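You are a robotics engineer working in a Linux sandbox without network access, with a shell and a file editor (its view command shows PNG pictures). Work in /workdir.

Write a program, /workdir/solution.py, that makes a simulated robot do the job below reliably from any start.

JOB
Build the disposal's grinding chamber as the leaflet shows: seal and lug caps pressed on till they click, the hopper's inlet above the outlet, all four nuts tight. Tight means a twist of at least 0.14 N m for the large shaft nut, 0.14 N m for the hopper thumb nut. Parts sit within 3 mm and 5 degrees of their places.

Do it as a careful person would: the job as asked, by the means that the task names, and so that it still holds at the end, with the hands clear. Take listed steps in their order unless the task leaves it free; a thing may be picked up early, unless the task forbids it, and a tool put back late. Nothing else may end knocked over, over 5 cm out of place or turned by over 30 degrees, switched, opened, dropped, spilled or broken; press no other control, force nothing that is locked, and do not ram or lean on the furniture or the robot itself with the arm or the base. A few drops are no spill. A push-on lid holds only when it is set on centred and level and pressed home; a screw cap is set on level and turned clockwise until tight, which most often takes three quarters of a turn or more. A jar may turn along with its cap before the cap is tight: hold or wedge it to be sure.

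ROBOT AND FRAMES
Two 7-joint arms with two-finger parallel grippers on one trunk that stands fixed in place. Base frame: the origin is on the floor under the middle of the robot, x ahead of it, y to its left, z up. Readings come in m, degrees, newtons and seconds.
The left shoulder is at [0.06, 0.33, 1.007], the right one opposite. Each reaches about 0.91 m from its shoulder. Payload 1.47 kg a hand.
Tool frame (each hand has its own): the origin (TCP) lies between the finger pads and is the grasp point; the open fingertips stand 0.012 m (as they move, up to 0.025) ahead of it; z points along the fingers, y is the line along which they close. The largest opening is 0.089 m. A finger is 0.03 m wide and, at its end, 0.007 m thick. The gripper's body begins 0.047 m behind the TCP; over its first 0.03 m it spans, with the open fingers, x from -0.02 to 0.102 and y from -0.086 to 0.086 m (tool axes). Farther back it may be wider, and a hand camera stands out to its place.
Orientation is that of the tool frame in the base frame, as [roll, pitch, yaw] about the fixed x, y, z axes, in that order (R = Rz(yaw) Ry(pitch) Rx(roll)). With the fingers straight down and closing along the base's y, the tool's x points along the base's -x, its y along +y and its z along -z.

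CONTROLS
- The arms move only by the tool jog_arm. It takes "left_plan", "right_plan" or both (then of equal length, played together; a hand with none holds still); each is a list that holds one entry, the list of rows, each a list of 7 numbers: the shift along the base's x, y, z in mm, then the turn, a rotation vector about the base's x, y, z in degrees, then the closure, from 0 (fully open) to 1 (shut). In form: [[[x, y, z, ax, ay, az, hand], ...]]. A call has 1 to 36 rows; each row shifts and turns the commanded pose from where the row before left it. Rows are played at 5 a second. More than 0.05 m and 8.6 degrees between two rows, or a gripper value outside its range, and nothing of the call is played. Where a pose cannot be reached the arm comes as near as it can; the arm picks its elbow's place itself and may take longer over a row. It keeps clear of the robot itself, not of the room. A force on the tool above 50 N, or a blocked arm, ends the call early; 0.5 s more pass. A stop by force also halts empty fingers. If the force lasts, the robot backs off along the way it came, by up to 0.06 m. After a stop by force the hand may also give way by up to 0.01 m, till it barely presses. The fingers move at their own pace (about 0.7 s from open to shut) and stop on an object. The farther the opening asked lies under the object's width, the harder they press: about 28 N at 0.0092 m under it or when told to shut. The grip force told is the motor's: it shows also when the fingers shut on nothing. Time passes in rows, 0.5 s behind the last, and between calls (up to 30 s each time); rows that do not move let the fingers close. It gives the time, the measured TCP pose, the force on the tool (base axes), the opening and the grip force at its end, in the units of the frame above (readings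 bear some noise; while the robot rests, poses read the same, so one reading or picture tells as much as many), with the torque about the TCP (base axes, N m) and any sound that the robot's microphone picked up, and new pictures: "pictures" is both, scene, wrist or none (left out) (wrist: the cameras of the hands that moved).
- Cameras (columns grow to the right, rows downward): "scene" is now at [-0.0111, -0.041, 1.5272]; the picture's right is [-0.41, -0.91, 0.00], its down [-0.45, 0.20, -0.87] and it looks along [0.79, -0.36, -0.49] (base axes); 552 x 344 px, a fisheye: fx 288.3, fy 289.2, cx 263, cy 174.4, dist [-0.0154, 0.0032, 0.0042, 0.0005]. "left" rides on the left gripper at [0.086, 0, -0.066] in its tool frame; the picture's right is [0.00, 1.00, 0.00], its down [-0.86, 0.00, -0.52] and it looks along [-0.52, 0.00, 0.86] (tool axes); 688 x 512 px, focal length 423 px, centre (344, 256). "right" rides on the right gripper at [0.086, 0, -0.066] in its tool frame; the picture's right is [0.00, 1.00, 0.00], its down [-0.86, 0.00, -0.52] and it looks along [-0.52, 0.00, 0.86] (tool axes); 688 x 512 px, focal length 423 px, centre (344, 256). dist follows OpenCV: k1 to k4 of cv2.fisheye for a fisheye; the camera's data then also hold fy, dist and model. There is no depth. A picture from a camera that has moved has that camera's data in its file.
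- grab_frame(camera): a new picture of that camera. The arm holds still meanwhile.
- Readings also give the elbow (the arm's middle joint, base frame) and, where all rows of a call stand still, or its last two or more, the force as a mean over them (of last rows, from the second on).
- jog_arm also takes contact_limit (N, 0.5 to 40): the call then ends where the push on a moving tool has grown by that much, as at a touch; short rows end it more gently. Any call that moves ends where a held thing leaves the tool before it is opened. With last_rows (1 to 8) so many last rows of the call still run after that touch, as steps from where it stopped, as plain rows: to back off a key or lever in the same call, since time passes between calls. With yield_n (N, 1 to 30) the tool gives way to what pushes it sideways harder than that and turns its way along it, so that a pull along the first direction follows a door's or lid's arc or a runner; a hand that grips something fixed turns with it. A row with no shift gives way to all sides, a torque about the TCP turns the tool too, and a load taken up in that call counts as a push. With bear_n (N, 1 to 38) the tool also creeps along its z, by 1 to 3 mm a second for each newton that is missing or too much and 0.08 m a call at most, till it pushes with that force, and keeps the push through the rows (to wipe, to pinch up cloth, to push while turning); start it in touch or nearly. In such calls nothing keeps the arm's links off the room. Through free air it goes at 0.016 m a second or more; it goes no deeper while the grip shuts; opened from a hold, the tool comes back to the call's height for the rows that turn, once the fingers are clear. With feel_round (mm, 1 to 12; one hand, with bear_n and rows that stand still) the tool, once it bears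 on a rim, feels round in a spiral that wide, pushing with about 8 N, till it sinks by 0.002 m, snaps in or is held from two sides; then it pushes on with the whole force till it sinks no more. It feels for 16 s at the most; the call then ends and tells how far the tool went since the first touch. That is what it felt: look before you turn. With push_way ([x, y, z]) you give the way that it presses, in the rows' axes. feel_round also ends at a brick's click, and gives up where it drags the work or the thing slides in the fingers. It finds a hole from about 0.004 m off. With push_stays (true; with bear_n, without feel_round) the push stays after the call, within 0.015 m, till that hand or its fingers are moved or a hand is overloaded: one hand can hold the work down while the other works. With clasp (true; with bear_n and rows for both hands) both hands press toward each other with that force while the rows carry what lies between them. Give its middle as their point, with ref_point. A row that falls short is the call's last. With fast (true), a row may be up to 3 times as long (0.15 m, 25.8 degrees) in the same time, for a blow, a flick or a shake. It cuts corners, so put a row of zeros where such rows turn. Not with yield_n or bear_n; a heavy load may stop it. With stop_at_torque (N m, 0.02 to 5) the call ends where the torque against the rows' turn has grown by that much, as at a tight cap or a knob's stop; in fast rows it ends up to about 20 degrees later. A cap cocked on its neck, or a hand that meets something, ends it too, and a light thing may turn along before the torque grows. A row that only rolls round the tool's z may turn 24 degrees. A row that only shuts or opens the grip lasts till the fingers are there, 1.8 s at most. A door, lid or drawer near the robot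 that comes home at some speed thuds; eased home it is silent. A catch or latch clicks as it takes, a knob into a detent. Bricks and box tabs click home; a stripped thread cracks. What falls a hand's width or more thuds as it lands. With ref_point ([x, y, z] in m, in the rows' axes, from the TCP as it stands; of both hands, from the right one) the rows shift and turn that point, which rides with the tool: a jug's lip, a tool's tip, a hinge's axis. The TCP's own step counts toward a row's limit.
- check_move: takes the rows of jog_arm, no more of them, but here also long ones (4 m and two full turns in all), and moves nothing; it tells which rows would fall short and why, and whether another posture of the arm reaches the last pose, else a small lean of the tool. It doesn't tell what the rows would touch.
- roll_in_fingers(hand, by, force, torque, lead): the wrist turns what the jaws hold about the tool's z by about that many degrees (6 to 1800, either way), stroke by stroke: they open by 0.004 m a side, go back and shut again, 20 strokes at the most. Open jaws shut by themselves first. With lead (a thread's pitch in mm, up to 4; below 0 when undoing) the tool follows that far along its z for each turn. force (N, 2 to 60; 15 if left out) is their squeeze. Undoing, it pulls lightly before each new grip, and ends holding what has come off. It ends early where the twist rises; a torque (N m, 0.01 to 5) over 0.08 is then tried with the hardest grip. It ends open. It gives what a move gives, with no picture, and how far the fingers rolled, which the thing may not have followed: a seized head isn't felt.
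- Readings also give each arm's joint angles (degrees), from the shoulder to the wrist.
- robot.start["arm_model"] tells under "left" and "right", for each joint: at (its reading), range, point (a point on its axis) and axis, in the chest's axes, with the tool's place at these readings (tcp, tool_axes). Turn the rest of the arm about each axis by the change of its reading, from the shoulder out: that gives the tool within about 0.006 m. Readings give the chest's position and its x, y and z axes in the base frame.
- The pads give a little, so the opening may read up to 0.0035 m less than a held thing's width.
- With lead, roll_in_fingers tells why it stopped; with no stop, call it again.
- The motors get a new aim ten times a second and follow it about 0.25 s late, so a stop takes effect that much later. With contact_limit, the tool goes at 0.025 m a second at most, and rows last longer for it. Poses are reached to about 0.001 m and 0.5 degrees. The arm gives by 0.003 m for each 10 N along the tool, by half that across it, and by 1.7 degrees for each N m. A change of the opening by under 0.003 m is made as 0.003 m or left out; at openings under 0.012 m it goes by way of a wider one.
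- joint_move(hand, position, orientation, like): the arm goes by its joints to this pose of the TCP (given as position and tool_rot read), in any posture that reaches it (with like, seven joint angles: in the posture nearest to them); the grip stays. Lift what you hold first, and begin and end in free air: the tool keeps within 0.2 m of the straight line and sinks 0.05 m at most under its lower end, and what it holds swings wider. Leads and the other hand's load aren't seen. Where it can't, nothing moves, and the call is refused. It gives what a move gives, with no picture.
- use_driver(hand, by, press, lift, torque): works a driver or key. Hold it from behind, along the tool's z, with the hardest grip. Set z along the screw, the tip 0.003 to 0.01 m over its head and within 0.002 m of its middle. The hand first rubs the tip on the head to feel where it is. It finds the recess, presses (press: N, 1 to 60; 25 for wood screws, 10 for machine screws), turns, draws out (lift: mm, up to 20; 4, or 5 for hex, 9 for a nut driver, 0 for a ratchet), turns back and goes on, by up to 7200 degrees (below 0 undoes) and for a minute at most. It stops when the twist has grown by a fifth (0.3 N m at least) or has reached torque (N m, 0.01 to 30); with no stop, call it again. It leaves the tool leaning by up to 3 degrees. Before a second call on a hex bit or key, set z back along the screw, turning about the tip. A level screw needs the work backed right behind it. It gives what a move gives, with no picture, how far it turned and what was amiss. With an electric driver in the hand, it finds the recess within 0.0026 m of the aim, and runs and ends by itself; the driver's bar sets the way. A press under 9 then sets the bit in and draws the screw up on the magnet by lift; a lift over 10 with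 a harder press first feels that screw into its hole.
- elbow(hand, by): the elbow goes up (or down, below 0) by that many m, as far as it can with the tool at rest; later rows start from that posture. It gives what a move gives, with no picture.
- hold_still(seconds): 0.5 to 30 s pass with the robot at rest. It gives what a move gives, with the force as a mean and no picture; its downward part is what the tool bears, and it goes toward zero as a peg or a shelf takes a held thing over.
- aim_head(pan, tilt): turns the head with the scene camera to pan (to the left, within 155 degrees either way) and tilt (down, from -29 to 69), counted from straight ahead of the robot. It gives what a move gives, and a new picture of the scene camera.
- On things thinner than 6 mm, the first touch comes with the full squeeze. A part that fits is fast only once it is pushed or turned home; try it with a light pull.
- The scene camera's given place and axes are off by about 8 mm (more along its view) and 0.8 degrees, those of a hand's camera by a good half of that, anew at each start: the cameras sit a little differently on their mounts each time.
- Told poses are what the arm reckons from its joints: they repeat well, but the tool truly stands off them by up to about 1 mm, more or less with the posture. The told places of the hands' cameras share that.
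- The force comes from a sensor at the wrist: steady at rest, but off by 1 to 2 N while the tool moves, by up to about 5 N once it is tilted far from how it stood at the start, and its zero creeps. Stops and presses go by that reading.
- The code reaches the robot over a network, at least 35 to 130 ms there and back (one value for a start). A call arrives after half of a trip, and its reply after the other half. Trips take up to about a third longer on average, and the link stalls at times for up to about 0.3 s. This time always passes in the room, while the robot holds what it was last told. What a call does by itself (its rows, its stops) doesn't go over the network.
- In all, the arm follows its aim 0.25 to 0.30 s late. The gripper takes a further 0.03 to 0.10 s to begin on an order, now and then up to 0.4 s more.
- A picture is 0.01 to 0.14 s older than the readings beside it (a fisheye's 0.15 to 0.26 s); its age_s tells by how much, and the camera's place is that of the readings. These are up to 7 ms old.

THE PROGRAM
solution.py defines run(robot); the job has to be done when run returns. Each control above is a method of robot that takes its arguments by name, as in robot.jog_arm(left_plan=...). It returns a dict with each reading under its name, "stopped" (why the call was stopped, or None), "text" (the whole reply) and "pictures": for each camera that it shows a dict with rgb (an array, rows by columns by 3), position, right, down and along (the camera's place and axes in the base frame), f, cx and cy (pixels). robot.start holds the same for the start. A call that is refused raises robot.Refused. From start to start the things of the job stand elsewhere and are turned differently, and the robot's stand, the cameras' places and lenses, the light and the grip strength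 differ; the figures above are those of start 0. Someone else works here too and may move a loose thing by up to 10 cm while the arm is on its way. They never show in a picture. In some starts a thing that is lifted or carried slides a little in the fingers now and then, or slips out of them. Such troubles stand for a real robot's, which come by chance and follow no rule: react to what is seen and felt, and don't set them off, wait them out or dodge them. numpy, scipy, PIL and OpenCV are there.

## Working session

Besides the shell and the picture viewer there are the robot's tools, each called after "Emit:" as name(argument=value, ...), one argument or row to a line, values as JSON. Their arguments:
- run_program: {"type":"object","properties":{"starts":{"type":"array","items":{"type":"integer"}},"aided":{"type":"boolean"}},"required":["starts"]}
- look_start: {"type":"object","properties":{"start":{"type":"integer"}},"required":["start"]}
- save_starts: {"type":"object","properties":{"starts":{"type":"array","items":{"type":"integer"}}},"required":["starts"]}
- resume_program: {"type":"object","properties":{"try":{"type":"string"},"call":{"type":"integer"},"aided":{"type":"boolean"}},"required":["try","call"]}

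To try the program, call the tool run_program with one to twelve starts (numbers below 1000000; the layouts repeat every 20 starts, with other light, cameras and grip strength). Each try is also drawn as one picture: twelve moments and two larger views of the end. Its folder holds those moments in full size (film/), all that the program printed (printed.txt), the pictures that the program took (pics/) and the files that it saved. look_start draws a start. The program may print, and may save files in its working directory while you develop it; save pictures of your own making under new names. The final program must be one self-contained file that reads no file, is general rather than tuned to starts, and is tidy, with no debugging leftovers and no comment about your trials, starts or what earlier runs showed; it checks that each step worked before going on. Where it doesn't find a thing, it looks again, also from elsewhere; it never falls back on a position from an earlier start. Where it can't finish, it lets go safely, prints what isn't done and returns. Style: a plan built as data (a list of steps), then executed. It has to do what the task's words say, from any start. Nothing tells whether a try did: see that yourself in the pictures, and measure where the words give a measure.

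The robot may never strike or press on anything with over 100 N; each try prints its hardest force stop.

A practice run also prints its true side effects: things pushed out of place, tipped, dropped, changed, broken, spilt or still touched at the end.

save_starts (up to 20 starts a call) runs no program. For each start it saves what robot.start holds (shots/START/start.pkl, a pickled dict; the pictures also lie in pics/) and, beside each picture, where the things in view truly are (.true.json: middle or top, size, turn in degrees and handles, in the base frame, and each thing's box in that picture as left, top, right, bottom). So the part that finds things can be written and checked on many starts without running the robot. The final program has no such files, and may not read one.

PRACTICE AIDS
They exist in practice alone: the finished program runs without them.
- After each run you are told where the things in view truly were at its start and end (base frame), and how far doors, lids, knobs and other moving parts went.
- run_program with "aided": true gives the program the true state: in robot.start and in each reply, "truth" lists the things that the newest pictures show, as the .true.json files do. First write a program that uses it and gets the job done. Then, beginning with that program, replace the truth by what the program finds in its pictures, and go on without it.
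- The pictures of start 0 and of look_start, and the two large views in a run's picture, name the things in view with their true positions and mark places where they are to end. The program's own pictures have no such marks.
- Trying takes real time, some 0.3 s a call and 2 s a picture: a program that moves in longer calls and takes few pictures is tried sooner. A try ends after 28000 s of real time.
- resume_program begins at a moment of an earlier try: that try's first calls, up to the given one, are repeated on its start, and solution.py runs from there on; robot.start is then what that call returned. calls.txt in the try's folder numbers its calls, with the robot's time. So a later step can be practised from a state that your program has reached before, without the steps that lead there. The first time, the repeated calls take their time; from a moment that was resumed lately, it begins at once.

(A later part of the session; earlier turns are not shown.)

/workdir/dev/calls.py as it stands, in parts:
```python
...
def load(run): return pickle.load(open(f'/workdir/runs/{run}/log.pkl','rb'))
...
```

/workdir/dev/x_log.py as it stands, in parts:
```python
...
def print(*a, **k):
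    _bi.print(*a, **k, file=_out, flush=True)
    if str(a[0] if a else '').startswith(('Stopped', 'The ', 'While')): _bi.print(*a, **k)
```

```bash
cd /workdir/dev; python3 - <<'E'
import pickle,numpy as np
L=pickle.load(open('../runs/057_start253/log.pkl','rb'))
for e in L:
    r=e.get('reply')
    if not r: continue
    print(e['n'],e['name'],{k:(np.round(v,2).tolist() if k in('position','orientation','like') else '') for k,v in e.get('args',{}).items()})
    print('   ',r['right_position'],r['right_tool_rot'],r['right_joint angles'],r['right_elbow'],r['right_force'],r.get('stopped'))
E
cat t30.py; cat ../src/e_bench.py
```

```text
0 start {}
    [0.3283, -0.2137, 1.1323] [-180.0, 0.0, -180.0] [20.1, -34.0, 2.2, 120.2, 1.2, 93.9, -158.1] [-0.054, -0.369, 1.279] [0.0, 0.0, 0.0] None
1 joint_move {'hand': '', 'position': [0.3, 0.41, 1.07], 'orientation': [180.0, 0.0, 0.0], 'like': [-18.37, -44.53, 0.0, 136.77, -0.0, 87.78, -18.4]}
    [0.3283, -0.2136, 1.1323] [-180.0, 0.0, -180.0] [20.1, -34.0, 2.2, 120.2, 1.2, 93.9, -158.1] [-0.054, -0.369, 1.279] [0.0, -0.3, 0.0] None
2 joint_move {'hand': '', 'position': [0.65, -0.03, 1.09], 'orientation': [180.0, -25.0, 26.75], 'like': [54.46, 20.84, -35.0, 81.9, 15.66, 56.23, -8.76]}
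    [0.367, -0.1957, 1.1389] [175.8, -0.2, 162.9] [17.7, -27.9, 2.4, 115.5, 4.6, 90.0, -143.0] [-0.027, -0.356, 1.29] [0.3, 0.0, -0.3] stopped (right hand): the arm was blocked (forearm on something outside); the commanded pose is now the measured one
3 hold_still {'seconds': ''}
    [0.3669, -0.1956, 1.1388] [175.8, -0.2, 162.9] [17.7, -27.9, 2.3, 115.5, 4.6, 90.0, -143.0] [-0.027, -0.356, 1.29] [0.4, -0.2, -0.2] None
4 jog_arm {'right_plan': ''}
    [0.3669, -0.1956, 1.1388] [175.8, -0.2, 162.9] [17.7, -27.9, 2.3, 115.5, 4.6, 90.0, -143.0] [-0.027, -0.356, 1.29] [0.2, -0.2, -0.3] None
5 jog_arm {'right_plan': '', 'contact_limit': ''}
    [0.3669, -0.1956, 1.1389] [175.8, -0.2, 162.9] [17.7, -27.9, 2.3, 115.5, 4.6, 90.0, -143.0] [-0.027, -0.356, 1.29] [0.3, -0.1, -0.3] None
6 joint_move {'hand': '', 'position': [0.65, -0.03, 1.09], 'orientation': [180.0, -25.0, 26.75], 'like': [54.46, 20.84, -35.0, 81.9, 15.66, 56.23, -8.76]}
    [0.4079, -0.1801, 1.1419] [172.4, -2.7, 145.7] [21.7, -21.6, -2.0, 110.9, 5.9, 86.1, -125.9] [0.0061, -0.354, 1.299] [-0.2, -0.3, -0.4] stopped (right hand): the arm was blocked; the commanded pose is now the measured one
7 hold_still {'seconds': ''}
    [0.4077, -0.1801, 1.1419] [172.4, -2.7, 145.8] [21.7, -21.6, -2.0, 111.0, 5.9, 86.1, -126.0] [0.0061, -0.354, 1.299] [0.1, -0.3, -0.6] None
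8 jog_arm {'right_plan': ''}
    [0.4077, -0.1801, 1.1418] [172.4, -2.7, 145.8] [21.7, -21.6, -2.0, 111.0, 5.9, 86.1, -126.0] [0.0061, -0.354, 1.299] [0.1, -0.3, -0.5] None
9 jog_arm {'right_plan': '', 'contact_limit': ''}
    [0.4077, -0.1801, 1.1418] [172.4, -2.7, 145.8] [21.7, -21.6, -2.0, 111.0, 5.9, 86.1, -126.0] [0.0061, -0.354, 1.299] [0.0, -0.4, -0.6] None
10 joint_move {'hand': '', 'position': [0.65, -0.03, 1.09], 'orientation': [180.0, -25.0, 26.75], 'like': [54.46, 20.84, -35.0, 81.9, 15.66, 56.23, -8.76]}
    [0.4203, -0.1746, 1.1427] [171.8, -3.8, 140.6] [22.4, -19.5, -2.9, 109.2, 6.5, 85.2, -120.9] [0.016, -0.351, 1.301] [0.3, -0.2, -0.5] stopped (right hand): the arm was blocked; the commanded pose is now the measured one
11 hold_still {'seconds': ''}
    [0.4202, -0.1742, 1.1424] [171.8, -3.8, 140.7] [22.4, -19.5, -2.8, 109.3, 6.5, 85.1, -121.0] [0.016, -0.351, 1.301] [0.2, -0.3, -0.5] None
12 jog_arm {'right_plan': ''}
    [0.4202, -0.1742, 1.1425] [171.8, -3.8, 140.7] [22.4, -19.5, -2.8, 109.3, 6.5, 85.1, -121.0] [0.016, -0.351, 1.301] [0.2, -0.3, -0.5] None
13 jog_arm {'right_plan': '', 'contact_limit': ''}
    [0.4202, -0.1742, 1.1425] [171.8, -3.8, 140.7] [22.4, -19.5, -2.8, 109.3, 6.5, 85.1, -121.0] [0.016, -0.351, 1.301] [0.2, -0.2, -0.5] None
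14 joint_move {'hand': '', 'position': [0.3, 0.41, 1.07], 'orientation': [180.0, 0.0, 0.0], 'like': [-18.37, -44.53, 0.0, 136.77, -0.0, 87.78, -18.4]}
    [0.4202, -0.1742, 1.1425] [171.8, -3.8, 140.7] [22.4, -19.5, -2.8, 109.3, 6.5, 85.1, -121.0] [0.016, -0.351, 1.301] [0.2, -0.3, -0.5] None
15 joint_move {'hand': '', 'position': [0.3, -0.34, 1.07], 'orientation': [180.0, 0.0, 0.0], 'like': [-36.47, -51.81, 20.0, 137.41, 15.61, 92.57, -23.05]}
    [0.3, -0.3398, 1.0694] [179.9, 0.2, -0.1] [-33.8, -50.9, 18.7, 137.4, 14.3, 92.1, -21.1] [-0.094, -0.2069, 1.23] [0.0, -0.3, -0.1] None
from calls import *
def out(j): return -Rotation.from_euler("ZYZ", j[:3], degrees=True).apply(ELBOW)[1]
for run in sorted(glob.glob('/workdir/runs/0[56]*')):
    if run.split('/')[-1][:3]<sys.argv[1]: continue
    try: L=load(run.split('/')[-1])
    except Exception: continue
    st=[e for e in L if e['name']=='step' and e['step']==19]
    if not st: continue
    before=[out(np.array(e['reply']['right_joint angles'])) for e in L if 'reply' in e and 0<e['n']<=st[0]['n'] and 'right_joint angles' in e['reply']]
    E=[e for e in L if e['n']>st[0]['n'] and 'reply' in e and e['name'] in('jog_arm','joint_move')]
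    print(run[-12:],'max before',round(max(before,default=0)),' '.join(e['name'][2]+'%d'%out(np.array(e['reply']['right_joint angles'])) for e in E if 'right_plan' in e['args'] or e['args'].get('hand')=='right'))

# ---------------------------------------------------------------- the bench: what is where

USUAL_TABLE = 740.0             # where the search begins; the motor's fit then gives the height
TRAY_DISTANCE = 290.0           # about how far to the sides of the motor the search for the trays begins
RESTS = {"left": (300, 410), "right": (300, -340)}
WRIST_ROOM = 165.0              # between a wrist and the other hand at rest
HEADROOM = 45.0
REACH_MARGIN = 8.0
FOUND, SURE = 0.45, 0.58        # shares of a shape's edges in a picture: for a find, and for a small thing to be beyond doubt
MOUNT_SLACK = np.array([5, 5, 5, 0.6, 0.6, 0.6])
CALIBRATION_VIEWS = [           # turn from the arm's line, lean, distance, and how far aside the camera aims
    (0, 25, 330, 0), (-60, 15, 240, 60), (-120, 0, 220, 0), (0, 0, 220, -70), (0, 35, 230, 70), (60, 15, 300, -80), (120, 0, 220, 0)]
SURVEY_VIEWS = [                # turn from the arm's line, distance, and how far beyond the tray's middle the camera aims
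    (0, 410, 0), (0, 280, -70), (0, 300, 50), (45, 410, 0), (45, 280, -70), (0, 410, -130), (0, 410, 100)]
SEARCH_VIEWS = [                # turn from the arm's line, and how far ahead and inward of the last known place it aims
    (0, 0, 0), (45, 0, 0), (0, -150, 0), (0, 0, 170), (45, -60, -170), (0, 120, 0)]


def has_colour(thing, view):
    inner, outer, height = thing.kind.face
    face = np.linspace(inner, outer, 6)[:, None, None] * heading(np.arange(0, 360, 15.0)) + height * UP
    hue, saturation, _ = view.colours(apply(thing.pose, face))
    if thing.kind.hue is None:
        return np.mean(saturation > 0.33) < 0.3
    least, share = (0.4, 0.3) if thing.kind.hue < 60 else (0.2, 0.1)    # the trays themselves are of a warm colour
    return np.mean((saturation > least) & (abs(wrap(hue - thing.kind.hue)) < 30)) > share


def resting_slack(kind):
    return [3, 3, 0.3 if kind.grip else 4, 0, 0, 4 * bool(kind.period)]


def refine(kind, pose, views, others, turns):
    """Fits a resting thing to the views, after the one of the turns that they bear out best.

    A big part that matches poorly may lie propped on a stick or a rim; it then has to match much better.
    """
    fits = [fit(kind, pose @ level(yaw=turn), views, resting_slack(kind), others, rough=True) for turn in turns]
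    flat = max(fits, key=lambda thing: thing.support)
    if not (kind.big and kind.grip and 0.3 < flat.score < 0.7):
        return flat
    starts = [flat.pose @ frame(4 * UP, spin(4 * heading(angle))) for angle in range(0, 360, 60)]
    fits = [fit(kind, start, views, [3, 3, 2, 3, 3, 3 * bool(kind.period)], others, WIDE, rough=True) for start in starts]
    propped = [replace(thing, score=thing.score - 0.2) for thing in fits if tilt_of(thing.pose) > 1.4]
    return max([flat, *propped], key=lambda thing: thing.score)


def orient(tray, view):
    """Turns a tray end for end if the colour of the wooden sticks shows at its other end."""
    sticks = RACK + np.array([[(x, y, 0) for x in range(-65, 66, 3)] for y in (-38, -35, -32, 32, 35, 38)])
    tray.pose = max((tray.pose, tray.pose @ level(yaw=180)), key=lambda pose: np.prod(view.colours(apply(pose, sticks))[1:], 0).mean())


def sort_out(claims, wanted, known):
    """One thing for each of the wanted kinds, as far as they are found; of two parts in one place the clearer counts."""
    found, wanted = [], list(wanted)
    for thing in sorted(claims, key=lambda claim: claim.kind.handicap - claim.score):
        rivals = [other for other in (*found, *known) if other.kind.grip and thing.kind.grip]
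        alone = all(apart(thing.pose, other.pose) > 0.8 * max(thing.shape.radius, other.shape.radius) for other in rivals)
        if alone and thing.score > FOUND and thing.kind in wanted:
            wanted.remove(thing.kind)
            found.append(thing)
    return found


class Bench:
    def __init__(self, robot):
        self.robot = robot
        self.arms = [Arm(robot, side) for side in ("left", "right")]
        self.motor, self.trays, self.loose, self.fitted = None, [], [], []
        self.active = None      # the arm that is over the bench
        self.main = None        # the arm that is best placed between the motor and the parts tray
        self.shunned = []       # poses of a tool in which it failed to take a part

    @property
    def table(self):
        return self.motor.place[2] - FLANGE if self.motor else USUAL_TABLE

    def things(self, *but):
        return [t for t in (self.motor, *self.trays, *self.loose, *self.fitted) if t and t not in but]

    def other(self, arm):
        return next(other for other in self.arms if other is not arm)

    def nearest_arm(self, point):
        return min(self.arms, key=lambda arm: norm(arm.shoulder[:2] - point[:2]))

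    def move_motor(self, pose):
        change = pose @ inv(self.motor.pose)
        for thing in (self.motor, *self.fitted):
            thing.pose = change @ thing.pose

    def clearance(self, shape, poses, things, most=10.0):
        """For each pose, the least gap between the shape and the things or the table."""
        poses = np.reshape(poses, (-1, 4, 4))
        points = shape.skin @ poses[:, :3, :3].transpose(0, 2, 1) + poses[:, None, :3, 3]
        gaps = np.minimum(points[..., 2] - self.table, most)
        for thing in things:
            near = points[..., 2] < thing.place[2] + thing.shape.high + most
            near[near] = norm(points[near][:, :2] - thing.place[:2], axis=1) < thing.shape.radius + most
            if near.any():
                gaps[near] = np.minimum(gaps[near], thing.gap(points[near]))
        return gaps.min(1)

    def settled(self, kind, pose):
        """The pose at the height at which the thing rests there: on the table, a tray or the tray's sticks."""
        if not kind.grip:
            return pose
        height = 0.0
        for tray in self.trays:
            local = apply(inv(tray.pose), pose[:3, 3])
            if (abs(local[:2]) < (125, 165)).all():
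                racked = tray.kind is HOPPER_TRAY and kind.big and norm(local[:2] - RACK[:2]) < 30
                height = STICKS if racked else TRAY_FLOOR
        return shifted(pose, (self.table + height - pose[2, 3]) * UP)

    # getting about

    def strain(self, arm, tools, opening, lift, obstacles):
        """How awkward each pose of the tool is; infinite where it can't be reached or the hand has no room on its way down."""
        tools = np.array(tools)
        joints, fine = arm.solve(tools)
        fine &= arm.reaches([shifted(t, lift * UP + REACH_MARGIN * heading(arm.radial(t[:3, 3]))) for t in tools])
        fine &= norm((tools @ [*WRIST, 1])[:, :2] - RESTS[self.other(arm).side], axis=1) > WRIST_ROOM
        costs = np.full(len(tools), np.inf)
        if fine.any():
            tools, roll = tools[fine], abs(joints[fine, 6])
            gaps = np.min([self.clearance(hand_kind(round(opening), True).shape, [shifted(t, height * UP) for t in tools], obstacles, 4.0)
                           for height in np.arange(2.5, 3 + 2 * lift, 8)], 0)
            aside = arm.outward * (tools[:, :3, :3] @ WRIST) @ heading(arm.radial(tools[0, :3, 3]) + 90)
            costs[fine] = np.where(gaps > 1.5, 3 * (4 - gaps), np.inf) + 0.02 * roll + 0.1 * (roll - 120).clip(0) + 0.1 * aside.clip(0)
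            failures = sum((norm(tools[:, :3, 3] - pose[:3, 3], axis=1) < 20) & (tools[:, :3, 0] @ pose[:3, 0] > 0.9) for pose in self.shunned)
            costs[fine] += np.where(failures < 2, 15 * failures, np.inf)
        return costs

    def rest(self, arm):
        self.travel(arm, frame((*RESTS[arm.side], self.table + 330), attitude(0)), alone=False)

    def aloft(self, arm, pose):
        """A pose over this one in which the hand and its load are above everything."""
        points = apply(pose, hand_kind(round(arm.opening), True).shape.skin)
        if arm.load:
            points = np.r_[points, apply(pose @ arm.hold, arm.load.shape.skin)]
        top = max([t.place[2] + t.shape.high for t in self.things(arm.load)], default=USUAL_TABLE + 200)
        lacking = top + HEADROOM - points[:, 2].min()
        return arm.drawn_in(shifted(pose, lacking * UP)) if lacking > 5 else pose

    def travel(self, arm, goal, opening=None, alone=True):
        """Brings the tool to a pose by way of the free air above the bench, with the other arm out of its way."""
        if alone and self.active is not arm:
            self.rest(self.other(arm))
            self.active = arm
        here = arm.pose
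        if (start := self.aloft(arm, here)) is not here:
            arm.glide(start)
        arm.swing(end := self.aloft(arm, goal))
        if opening is not None:
            arm.open_to(opening)
        if end is not goal:
            arm.glide(goal)

    def overlook(self, arm, point, distance=410.0, turn=0.0):
        self.travel(arm, arm.vantage(point, turn, 25, distance))
        return arm.look()

    # finding things

    def claims(self, kinds, view, centre, reach, others):
        """All that has the shape and the colour of a thing of one of these kinds, resting near a point."""
        things = [refine(kind, self.settled(kind, pose), [view], others, kind.likes)
                  for kind in dict.fromkeys(kinds) for pose in search(kind, view, centre, reach)]
        return [thing for thing in things if thing.score > FOUND and (not thing.kind.grip or has_colour(thing, view))]

    def detect(self, kinds, view, centre, reach, others):
        """The clearest things of these kinds near a point that are none of the others."""
        return sort_out(self.claims(kinds, view, centre, reach, others), kinds, others)

    def spot(self, part, view, reach, others):
        """Updates the pose of a loose part from a close view, and tells whether it is still about where it was."""
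        kind, yaw = part.kind, yaw_of(part.pose)
        poses = search(kind, view, part.place, reach, yaw + np.arange(-6, 7, 3) * bool(kind.period))
        for seen in sort_out([refine(kind, self.settled(kind, pose), [view], others, (0,)) for pose in poses], [kind], others):
            print("  spot", (seen.place - part.place).round(2), round(wrap(yaw_of(seen.pose) - yaw), 1), round(seen.score, 2))  # dbg
            if (kind.big or kind.quarters or seen.score > SURE) and abs(wrap(yaw_of(seen.pose) - yaw)) < 15:
                part.pose = seen.pose
                return True
        return False

    def inspect(self, arm, find, kinds, others):
        """What close looks from two sides make of a small part that was seen from afar, if they bear the find out."""
        options = np.array([(arm.radial(find.place) + turn, lean, distance)
                            for turn in range(-120, 121, 30) for lean in (0, 15, 30) for distance in (165, 260)])
        poses, views = [viewpoint(find.place, *option) for option in options], []
        costs = self.strain(arm, poses, arm.opening, 40, others) + options @ (0, 0.2, 0.2)
        while len(views) < 2 and np.isfinite(costs).any():
            self.travel(arm, poses[costs.argmin()])
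            views.append(arm.look())
            costs[abs(wrap(options[:, 0] - options[costs.argmin(), 0], 180)) < 50] = np.inf
        seen = [refine(kind, self.settled(kind, pose), views, others, kind.likes)
                for kind in kinds for view in views for pose in search(kind, view, find.place, 12)]
        print("  inspect", len(views), [round(max([t.score for t in seen if t.kind is kind], default=0), 2) for kind in kinds])  # dbg
        return next((thing for thing in sort_out(seen, kinds, others) if thing.score > SURE), None)

    def glimpse_motor(self):
        """Where the head camera sees the motor's wooden board."""
        grid = np.stack(np.meshgrid(np.arange(150, 1100, 5.0), np.arange(-900, 900, 5.0), [self.table], indexing="ij"), -1)[:, :, 0]
        for pan in (None, 0, -40, 40):
            if pan is not None:
                for arm in self.arms:
                    self.rest(arm)
                self.active = None
            reply = self.robot.start if pan is None else self.robot.aim_head(pan=pan, tilt=50)
            view = View(reply["pictures"]["scene"])
            hue, saturation, value = view.colours(grid)
            wood = (abs(hue - 32) < 12) & (saturation > 0.35) & (value > 0.12)
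            wood &= view.within(view.project(grid)) & (norm(grid[..., :2], axis=2) < 1050)
            wood = cv2.morphologyEx(wood.astype(np.float32), cv2.MORPH_OPEN, np.ones((3, 3)))
            share = cv2.GaussianBlur(cv2.blur(wood, (41, 41), borderType=cv2.BORDER_CONSTANT), (0, 0), 3)
            if share.max() > 0.1:
                yield grid.reshape(-1, 3)[share.argmax()]

    def calibrate(self, arm, thing):
        """Finds the error of the camera's mount from views all round a thing, and the thing's pose with it."""
        for _ in range(3):
            views = []
            for turn, lean, distance, aside in CALIBRATION_VIEWS:
                aim = thing.place + aside * heading(arm.radial(thing.place) + turn + 90)
                self.travel(arm, arm.vantage(aim, turn, lean, distance))
                views.append(arm.look())
            result = calibrated(thing, views, self.things(thing))
            if result.score > 0.55:
                thing.pose, arm.mount, arm.calibrated = result.pose, views[0].mount, True
                print("CAL", arm.side, arm.mount[:3, 3].round(2), unspin(arm.mount[:3, :3]).round(2), result.place.round(2), round(yaw_of(result.pose), 2), round(result.score, 2))  # dbg
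                return
            self.relocate(thing, arm)
        raise Trouble(f"the {arm.side} camera could not be calibrated")

    def find_motor(self):
        for point in self.glimpse_motor():
            arm = self.main = self.nearest_arm(point + TRAY_DISTANCE / 2 * heading(bearing(point) - 90))
            for turn in (0, -50):
                view = self.overlook(arm, point + FLANGE * UP, 330, turn)
                if found := self.detect([MOTOR], view, point + FLANGE * UP, 130, []):
                    self.motor = found[0]
                    return self.calibrate(arm, self.motor)
        raise Trouble("the motor was not found")

    def survey(self, side, tray_kind, kinds):
        """Finds a tray beside the motor and the parts that belong on it."""
        tray = Thing(tray_kind, level(self.motor.place - FLANGE * UP + TRAY_DISTANCE * heading(bearing(self.motor.place) + side)))
        arm = self.nearest_arm(tray.place)
        orient(tray, self.relocate(tray, arm))
        self.trays = [other for other in self.trays if other.kind is not tray_kind] + [tray]
        if not arm.calibrated:
            sample = Thing(kinds[0], tray.pose)
            self.relocate(sample, arm)
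            self.calibrate(arm, sample)
        views, claims = [], []
        for turn, distance, beyond in SURVEY_VIEWS:
            view = self.overlook(arm, tray.place + beyond * heading(arm.radial(tray.place)), distance, turn * arm.outward)
            if not views:
                lying = level((*tray.place[:2], self.table), yaw_of(tray.pose))
                tray.pose = fit(tray_kind, lying, [view], [3, 3, 0, 0, 0, 4], self.things(tray), (8, 6, 4, 3, 2)).pose
                orient(tray, view)
            views = [*views[-2:], view]
            claims += self.claims(kinds, view, tray.place + TRAY_FLOOR * UP, 220, self.things())
            found = sort_out([refine(t.kind, t.pose, views, self.things(), t.kind.likes) for t in claims], kinds, self.loose)
            print("  SURVEY", len(found), "of", len(kinds), " ".join(f"{t.kind.name.split()[-1]}{t.score:.2f}" for t in found))  # dbg
            if len(found) == len(kinds) and len(views) > 1:
                self.loose += found
                return
        raise Trouble("not all of its parts were found")

    def assembly(self):
        """The motor with all that is fitted to it, as one kind of thing."""
        solids = [solid for thing in (self.motor, *self.fitted) for solid in thing.shape.placed(inv(self.motor.pose) @ thing.pose)]
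        return Kind(MOTOR.name, Shape(*solids), period=360, likes=MOTOR.likes)

    def relocate(self, thing, arm=None):
        """Finds a thing anew, first where it was and then farther off, and returns the view that shows it."""
        is_motor, place = thing is self.motor, self.settled(thing.kind, thing.pose)[:3, 3]
        kinds = [self.assembly()] if is_motor else POSTURES.get(thing.kind.name, [thing.kind])
        arm = arm or min(self.arms, key=lambda arm: (not arm.calibrated, norm(arm.shoulder - place)))
        others = self.things(thing, *(self.fitted if is_motor else ()))
        for turn, ahead, inward in SEARCH_VIEWS:
            centre = place + (ahead, -arm.outward * inward, 0)
            view = self.overlook(arm, centre, 330 if is_motor else 410, turn * arm.outward)
            for find in self.detect(kinds * 2, view, centre, 150, others)[:3]:
                print("  search", turn, ahead, inward, find.kind.quarters, (find.place - place).round(), round(find.score, 2))  # dbg
                if find.kind.big or (find := self.inspect(arm, find, kinds, others)):
                    if is_motor:
                        self.move_motor(find.pose)
                    else:
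                        thing.kind, thing.pose = find.kind, find.pose
                    return view
        raise Trouble(f"the {thing.kind.name} was not found")


def calibrated(thing, views, others):
    """Fits one pose of the thing and one error of the camera's mount to all the views."""
    kind, yaw = thing.kind, yaw_of(thing.pose)
    places = np.array([(search(kind, view, thing.place, 25, [yaw]) or [thing.pose])[0][:3, 3] for view in views])
    slopes, misses = [], []
    for view, place in zip(views, places):
        across = np.eye(3) - np.outer(place - view.eye, place - view.eye) / norm(place - view.eye) ** 2
        slopes.append(across @ np.c_[np.eye(3)[:, :2], -view.pose[:3, :3]])
        misses.append(across @ (place - thing.place))
    step = np.linalg.lstsq(np.r_[np.concatenate(slopes), 0.1 * np.eye(5)], np.r_[np.concatenate(misses), np.zeros(5)], rcond=None)[0]
    for view in views:
        view.mount = view.mount @ frame(step[2:])
    slack = np.array([5, 5, 0.7 if kind.grip else 10, 0, 0, 2 * bool(kind.period)])
    return fit(kind, shifted(thing.pose, [*step[:2], 0]), views, slack, others, (4, 4, 3, 3, 2, 2, 1.5, 1, 1), mount_slack=MOUNT_SLACK)
```

View /workdir/runs/057_start250/film.png

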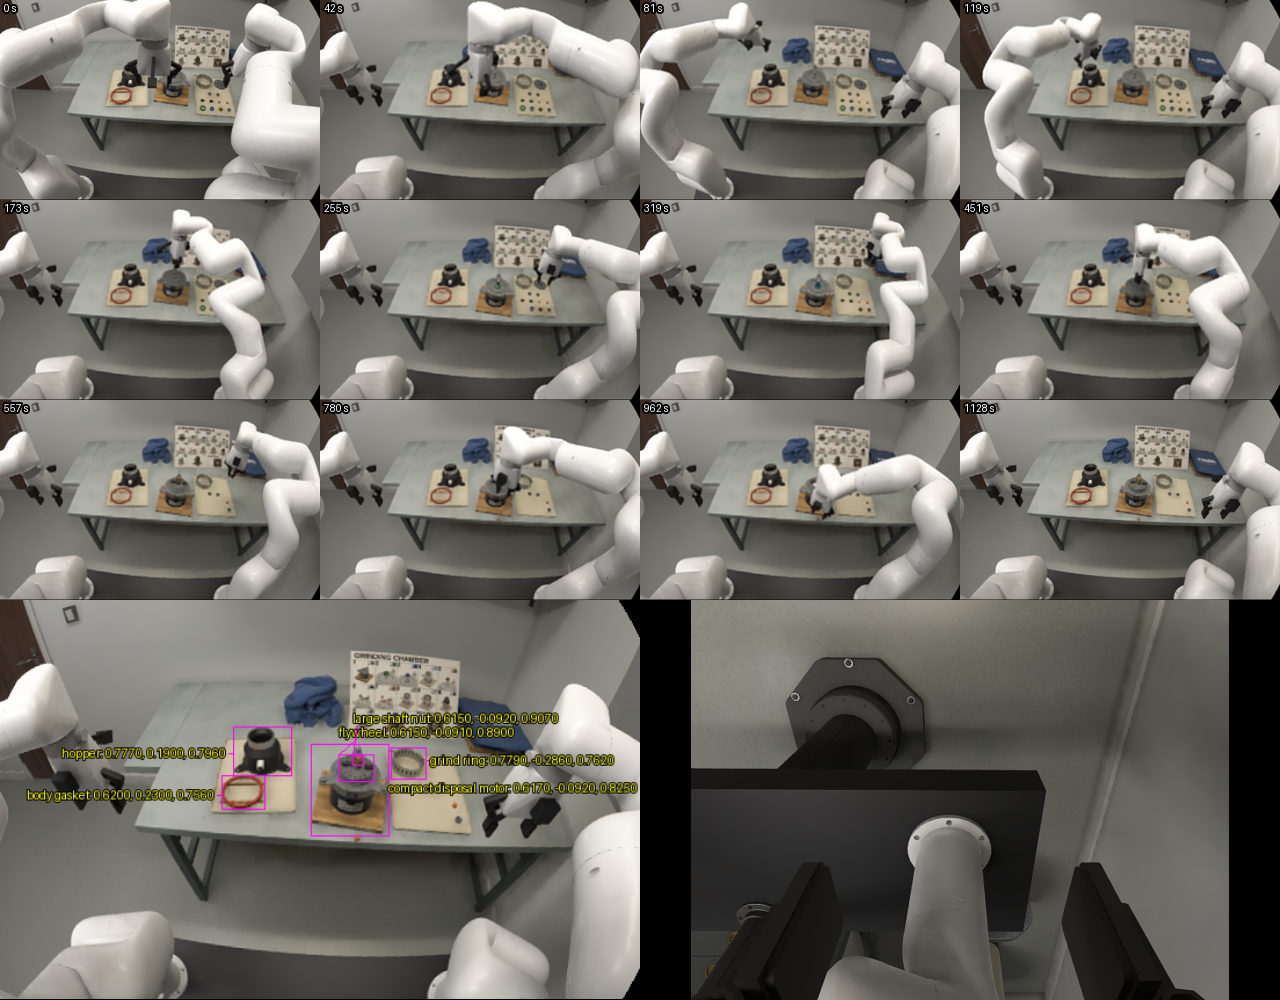

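```bash
cd /workdir/src; cat f_work.py
```

```text
# ---------------------------------------------------------------- moving parts about

HOVER = 8.0
TIP_LEAN = 42.0                 # a part is tipped by taking it with the tool leaning so far,
TIP_TURNS = {1: 60, 2: 77}      # and turning the tool back: from its rim onto its base, or from its top onto its rim


def grasp(grip, azimuth, lean, side=0):
    """The pose of the tool on a part, in the part's frame."""
    axes, lean = attitude(azimuth, lean), np.radians(lean)
    end = side * grip.offset * axes[:, 1] + (grip.tips + FINGER * np.sin(lean)) * UP + 4 * np.tan(lean) * heading(azimuth)
    return frame(end - fingertips(grip.width) * axes[:, 2], axes)


@dataclass
class Route:
    """How to take a part to a pose: the tool's pose on the part, in the part's frame, when it takes it and when it lets go."""
    cost: float
    arm: Arm = None
    take: np.ndarray = None
    give: np.ndarray = None


class Mover(Bench):
    berth = None                # where the last part was picked up

    def route(self, part, goal, lift, most_lean, facing=None, start=None):
        """The easiest way to take a part to the goal pose. `facing` names the arms that may, and their azimuths there."""
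        grip, start = part.kind.grip, part.pose if start is None else start
        starts = np.arange(0, 360, grip.step)
        others, opening, best = self.things(part), grip.wide, Route(np.inf)
        for arm in facing or self.arms:
            if max(norm(pose[:2, 3] - arm.shoulder[:2]) for pose in (start, goal)) > 880:
                continue
            ends = np.array([facing[arm] - yaw_of(goal)]) if facing else starts
            misfit = np.where(abs(wrap(starts[:, None] - ends, part.kind.period)) > 1, np.inf, 0) if part.kind.period else 0
            for lean in np.arange(0, most_lean + 1, 5):
                base = lean + 40 * (not arm.calibrated) + 20 * (arm is not self.nearest_arm(start[:3, 3]))
                for side in ((-1, 1) if grip.offset else (0,)) if base < best.cost else ():
                    takes, gives = ([grasp(grip, a, lean, side) for a in angles] for angles in (starts, ends))
                    taking = self.strain(arm, start @ takes, opening, 40, [*others, Thing(part.kind, start)])
                    if np.isfinite(taking).any():
                        costs = base + misfit + taking[:, None] + self.strain(arm, goal @ gives, opening - 2, lift, others)
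                        i, j = np.unravel_index(costs.argmin(), costs.shape)
                        if costs[i, j] < best.cost:
                            best = Route(costs[i, j], arm, takes[i], gives[j])
        return best

    def free_spots(self, part, room=0.0, step=30):
        """Places on the trays where a part can be set down, with that much room round them, the easiest to reach first."""
        spots = [apply(tray.pose, np.array([x, y, TRAY_FLOOR])) for tray in self.trays
                 for x in range(-90, 91, step) for y in range(-120, 121, step)]
        spots = [spot for spot in spots if all(other.gap(spot[None] + 3 * UP) > room for other in self.loose if other is not part)]
        if part.shape.radius > 55:
            spots += [apply(tray.pose, RACK) for tray in self.trays if tray.kind is HOPPER_TRAY]
        held = Shape(Round(min(part.shape.radius, 70) + 2, 2, 30), Round(min(part.shape.radius + 25, 70), 9, 30))
        spots = [spot for spot in spots if self.clearance(held, level(spot), self.things(part))[0] > 0
                 and all(norm(spot[:2] - other.place[:2]) > part.shape.radius + 15 for other in self.loose if other is not part)]
        return sorted(spots, key=lambda spot: norm(spot - self.nearest_arm(spot).shoulder) + 0.3 * norm(spot - part.place))

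    def prepare(self, part, goal, lift, facing):
        """A route for a part to the goal. If no one grasp will do, the part is first set down nearer."""
        if not (route := self.route(part, goal, lift, part.kind.grip.lean, facing)).arm:
            stage, first = self.staging(part, goal, lift, facing)
            self.pick(part, first)
            self.set_down(first.arm, stage)
            if not (route := self.route(part, goal, lift, part.kind.grip.lean, facing)).arm:
                raise Trouble(f"the {part.kind.name} is out of reach")
        if not route.arm.calibrated:
            self.calibrate(route.arm, self.motor)
        return route

    def staging(self, part, goal, lift, facing):
        spots = self.free_spots(part)
        for spot in spots[:3] + spots[3::6]:
            options = []
            for yaw in np.arange(0, part.kind.period or 1, 30):
                stage = level(spot, yaw_of(goal) + yaw)
                if self.clearance(part.shape, shifted(stage, 2 * UP), self.things(part))[0] > 1:
                    onward = self.route(part, goal, lift, part.kind.grip.lean, facing, stage)
                    if onward.arm and (first := self.route(part, stage, 40, 25)).arm:
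                        options.append((first.cost + onward.cost, stage, first))
            if options:
                return min(options, key=lambda option: option[0])[1:]
        raise Trouble(f"the {part.kind.name} is out of reach")

    def aim(self, arm, part, reach):
        if not self.spot(part, arm.look(), reach, self.things(part)):
            raise Trouble(f"the {part.kind.name} is no longer where it was")

    def approach(self, part, route):
        """Brings the open fingers round a loose part, and tells the pose that they aimed at."""
        arm, grip = route.arm, part.kind.grip
        print("PICK", part.kind.name, arm.side, "cost", round(route.cost, 1), "lean", round(180 - tilt_of(route.take)), "az", round(yaw_of(part.pose @ route.take)), float(arm.readings["clock"]))  # dbg
        height = part.shape.high - grip.tips + 14
        self.travel(arm, self.aloft(arm, part.pose @ route.take), grip.wide)
        self.aim(arm, part, 12)
        arm.glide(shifted(part.pose @ route.take, max(height, 40) * UP))
        if arm.feel(shifted(part.pose @ route.take, height * UP), 4):
            raise Trouble(f"the hand has no room over the {part.kind.name}")
        self.aim(arm, part, 8)
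        goal = part.pose @ route.take
        if not arm.feel(shifted(goal, (height - 10) * UP), 4) and arm.feel(goal):
            print("  touched", (arm.pose[:3, 3] - goal[:3, 3]).round(1))  # dbg
            arm.rise(1.0)
        if arm.pose[2, 3] > goal[2, 3] + 4:
            raise Trouble(f"the fingers don't get round the {part.kind.name}")
        return goal

    def pick(self, part, route):
        arm = route.arm
        try:
            goal = self.approach(part, route)
            self.shut(arm, part.kind.grip)
        except Trouble:
            self.shunned.append(part.pose @ route.take)
            raise
        self.berth = self.settled(part.kind, part.pose)
        arm.load, arm.hold = part, inv(shifted(goal, (arm.pose[2, 3] - goal[2, 3]) * UP)) @ goal @ inv(route.give)
        arm.taken = None
        self.gauge(arm, arm.look())
        arm.rise(40)
        self.gauge(arm, arm.look())

    def gauge(self, arm, view):
        """Measures how the part sits in the fingers, and checks that it has not slid far in them."""
        part, kind = arm.load, arm.load.kind
        if not arm.grips:
            raise Trouble(f"the {kind.name} has slipped out of the fingers")
        if kind.quarters:                       # it is only being tipped, and will be looked for afterward
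            return
        squashed = arm.pose @ np.diag([1, arm.opening / kind.grip.width if kind.grip.soft else 1, 1, 1])
        pinch = level(apply(arm.pose, (fingertips(kind.grip.width) - 4) * UP), yaw_of(arm.pose))

        def after(turn, down, slack):
            pose = pinch @ frame(-down * UP, spin(turn)) @ inv(pinch) @ squashed @ arm.hold
            return fit(kind, pose, [view], [2, 0.5, *slack, 2 * bool(kind.period)], self.things(part), WIDE, pinch)

        seen = after((0, 0, 0), 0, (1, 0.7, 0.7) if kind.big else (0, 0.3, 0.3))
        if arm.taken:
            slid = ([after((tilt, 0, 0), down, (2, 2, 2)) for tilt, down in ((0, -3), (0, 3), (0, 6), (-5, 0), (5, 0))] if kind.big else
                    [after((0, tilt, 0), 0, (0, 0.3, 8)) for tilt in (-15, 0, 15)])
            seen = max([seen, *(t for t in slid if t.support > (1.6 if kind.big else 1.1) * seen.support)], key=lambda t: t.support)
        hold = inv(squashed) @ seen.pose
        hold = frame(hold[:3, 3], spin(unspin(hold[:3, :3])))
        arm.taken = arm.taken or Thing(kind, hold, seen.score)
        change = inv(arm.taken.pose) @ hold
        print("  firm", (hold[:3, 3] - arm.taken.place).round(1), round(tilt_of(change), 1), round(seen.score, 2))  # dbg
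        if seen.score < max(0.35, 0.7 * arm.taken.score) or norm(change[:3, 3]) > (9 if kind.big else 1.6) or tilt_of(change) > 4:
            raise Trouble(f"the {kind.name} has slid in the fingers")
        part.pose, arm.hold = arm.pose @ hold, hold

    def shut(self, arm, grip):
        """Shuts the fingers, and checks that what they hold has the right width."""
        for more in (0, 3):
            arm.open_to(grip.width - grip.squeeze - more)
            arm.settle()
            if arm.grips:
                break
        print("  grip", round(arm.opening, 1), arm.reading("finger_force"), arm.reading("force"))  # dbg
        if not (arm.grips and -2.8 - 4 * grip.soft < arm.opening - grip.width < 2.8):
            arm.open_to(grip.wide)
            raise Trouble("it is not between the fingers")

    def reach_round(self, arm, tool):
        """Lowers the open fingers round something that is on the motor."""
        if arm.feel(tool, 3) and arm.pose[2, 3] > tool[2, 3] + 3:
            raise Trouble("the fingers don't get round it")

    def let_go(self, arm, grip, height=30.0):
        arm.load = None
        arm.open_to(grip.wide - 2)
        arm.rise(height, 6)

    def set_down(self, arm, pose):
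        part, goal = arm.load, pose @ inv(arm.hold)
        self.travel(arm, shifted(goal, 40 * UP))
        arm.feel(shifted(goal, -3 * UP))
        self.let_go(arm, part.kind.grip)
        part.pose = pose

    def put_aside(self, arm):
        """Sets the held part down where it came from, or else on a free spot that the hand can reach as it holds it."""
        part, others = arm.load, self.things(arm.load)
        for place in [self.berth[:3, 3], *self.free_spots(part)]:
            poses = [level(place, yaw_of(self.berth) + turn) for turn in range(0, 360, 15)]
            costs = self.strain(arm, [pose @ inv(arm.hold) for pose in poses], part.kind.grip.wide, 40, others)
            costs[self.clearance(part.shape, [shifted(pose, 2 * UP) for pose in poses], others) < 0.5] = np.inf
            if np.isfinite(costs).any():
                return self.set_down(arm, poses[costs.argmin()])
        raise Trouble(f"there is no room to put the {part.kind.name} down")

    def free_hand(self, arm):
        """Draws the hand straight up from what it was at, and puts down what it still holds."""
        arm.settle()
        if not (arm.load and arm.grips):
            arm.load = None
            arm.open_to(arm.opening + 8)
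        if arm.feel(self.aloft(arm, arm.pose), 4, 9) and arm.load:
            self.let_go(arm, arm.load.kind.grip)
        if arm.load:
            self.put_aside(arm)

    # parts that have tumbled

    def leaning_places(self, arm, part, tool, grip):
        """Level poses on free spots, the easiest first, in whose frame the arm can bring the leaning tool to its pose."""
        top = max(thing.place[2] + thing.shape.high for thing in (self.motor, *self.fitted)) - self.motor.place[2]
        motor = Thing(Kind("room round the motor", Shape(Round(115, 0, 50), Round(90, 0, top + 20))), self.motor.pose)
        spots, options = self.free_spots(part, grip.width / 2 + 12, 15), []
        for spot in spots[::len(spots) // 60 + 1]:
            places = np.array([level(spot, azimuth) for azimuth in range(0, 360, 15)])
            joints, fine = arm.solve(places @ tool)
            fine &= (joints[:, 5] > 25) & (abs(joints[:, 3:]) < (150, 90, 150, 140)).all(1)
            if fine.any():
                costs = self.strain(arm, places[fine] @ tool, grip.wide, 40, [*self.things(part), motor]) + 0.3 * arm.crowding(joints[fine])
                options += [(cost + 0.01 * norm(spot - part.place), place) for cost, place in zip(costs, places[fine]) if cost < 10]
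        return [place for _, place in sorted(options, key=lambda option: option[0])]

    def tip(self, part):
        """Takes a part to a free spot, takes it again there with the tool leaning, and sets it down leaning the other way."""
        arm, grip = self.nearest_arm(part.place), POSTURES[part.kind.name][0].grip
        axes, middle = attitude(0, TIP_LEAN), part.shape.high / 2 * UP
        take = level(yaw=90) @ frame((-3, 0, 1.5) - axes @ (-FINGER, 0, fingertips(grip.width)), axes)
        tipped = frame(middle, spin([-TIP_TURNS[part.kind.quarters], 0, 0])) @ frame(-middle)
        tipped = shifted(tipped, (1 - apply(tipped @ take, hand_kind(round(grip.width)).shape.skin)[:, 2].min()) * UP)
        stages, ends = (self.leaning_places(arm, part, tool, grip) for tool in (take, tipped @ take))
        stage, route = next(((stage, route) for stage in stages[:20] if (route := self.route(part, stage, 40, 25)).arm), (None, None))
        if not (route and ends):
            raise Trouble(f"there is no room to set the {part.kind.name} upright")
        print("TIP", part.kind.name, part.kind.quarters, arm.side, stage[:3, 3].round(), round(yaw_of(stage)), ends[0][:3, 3].round(), round(yaw_of(ends[0])), len(stages), len(ends))  # dbg
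        self.pick(part, route)
        self.set_down(route.arm, stage)
        part.kind = replace(part.kind, grip=grip)
        self.pick(part, Route(0, arm, take, take))
        self.set_down(arm, ends[0] @ tipped)

    def retrieve(self, part):
        """Finds a loose part anew, and sets it upright if it has tumbled."""
        for _ in range(8):
            self.relocate(part)
            if not part.kind.quarters:
                return
            self.tip(part)
        raise Trouble(f"the {part.kind.name} could not be set upright")
```

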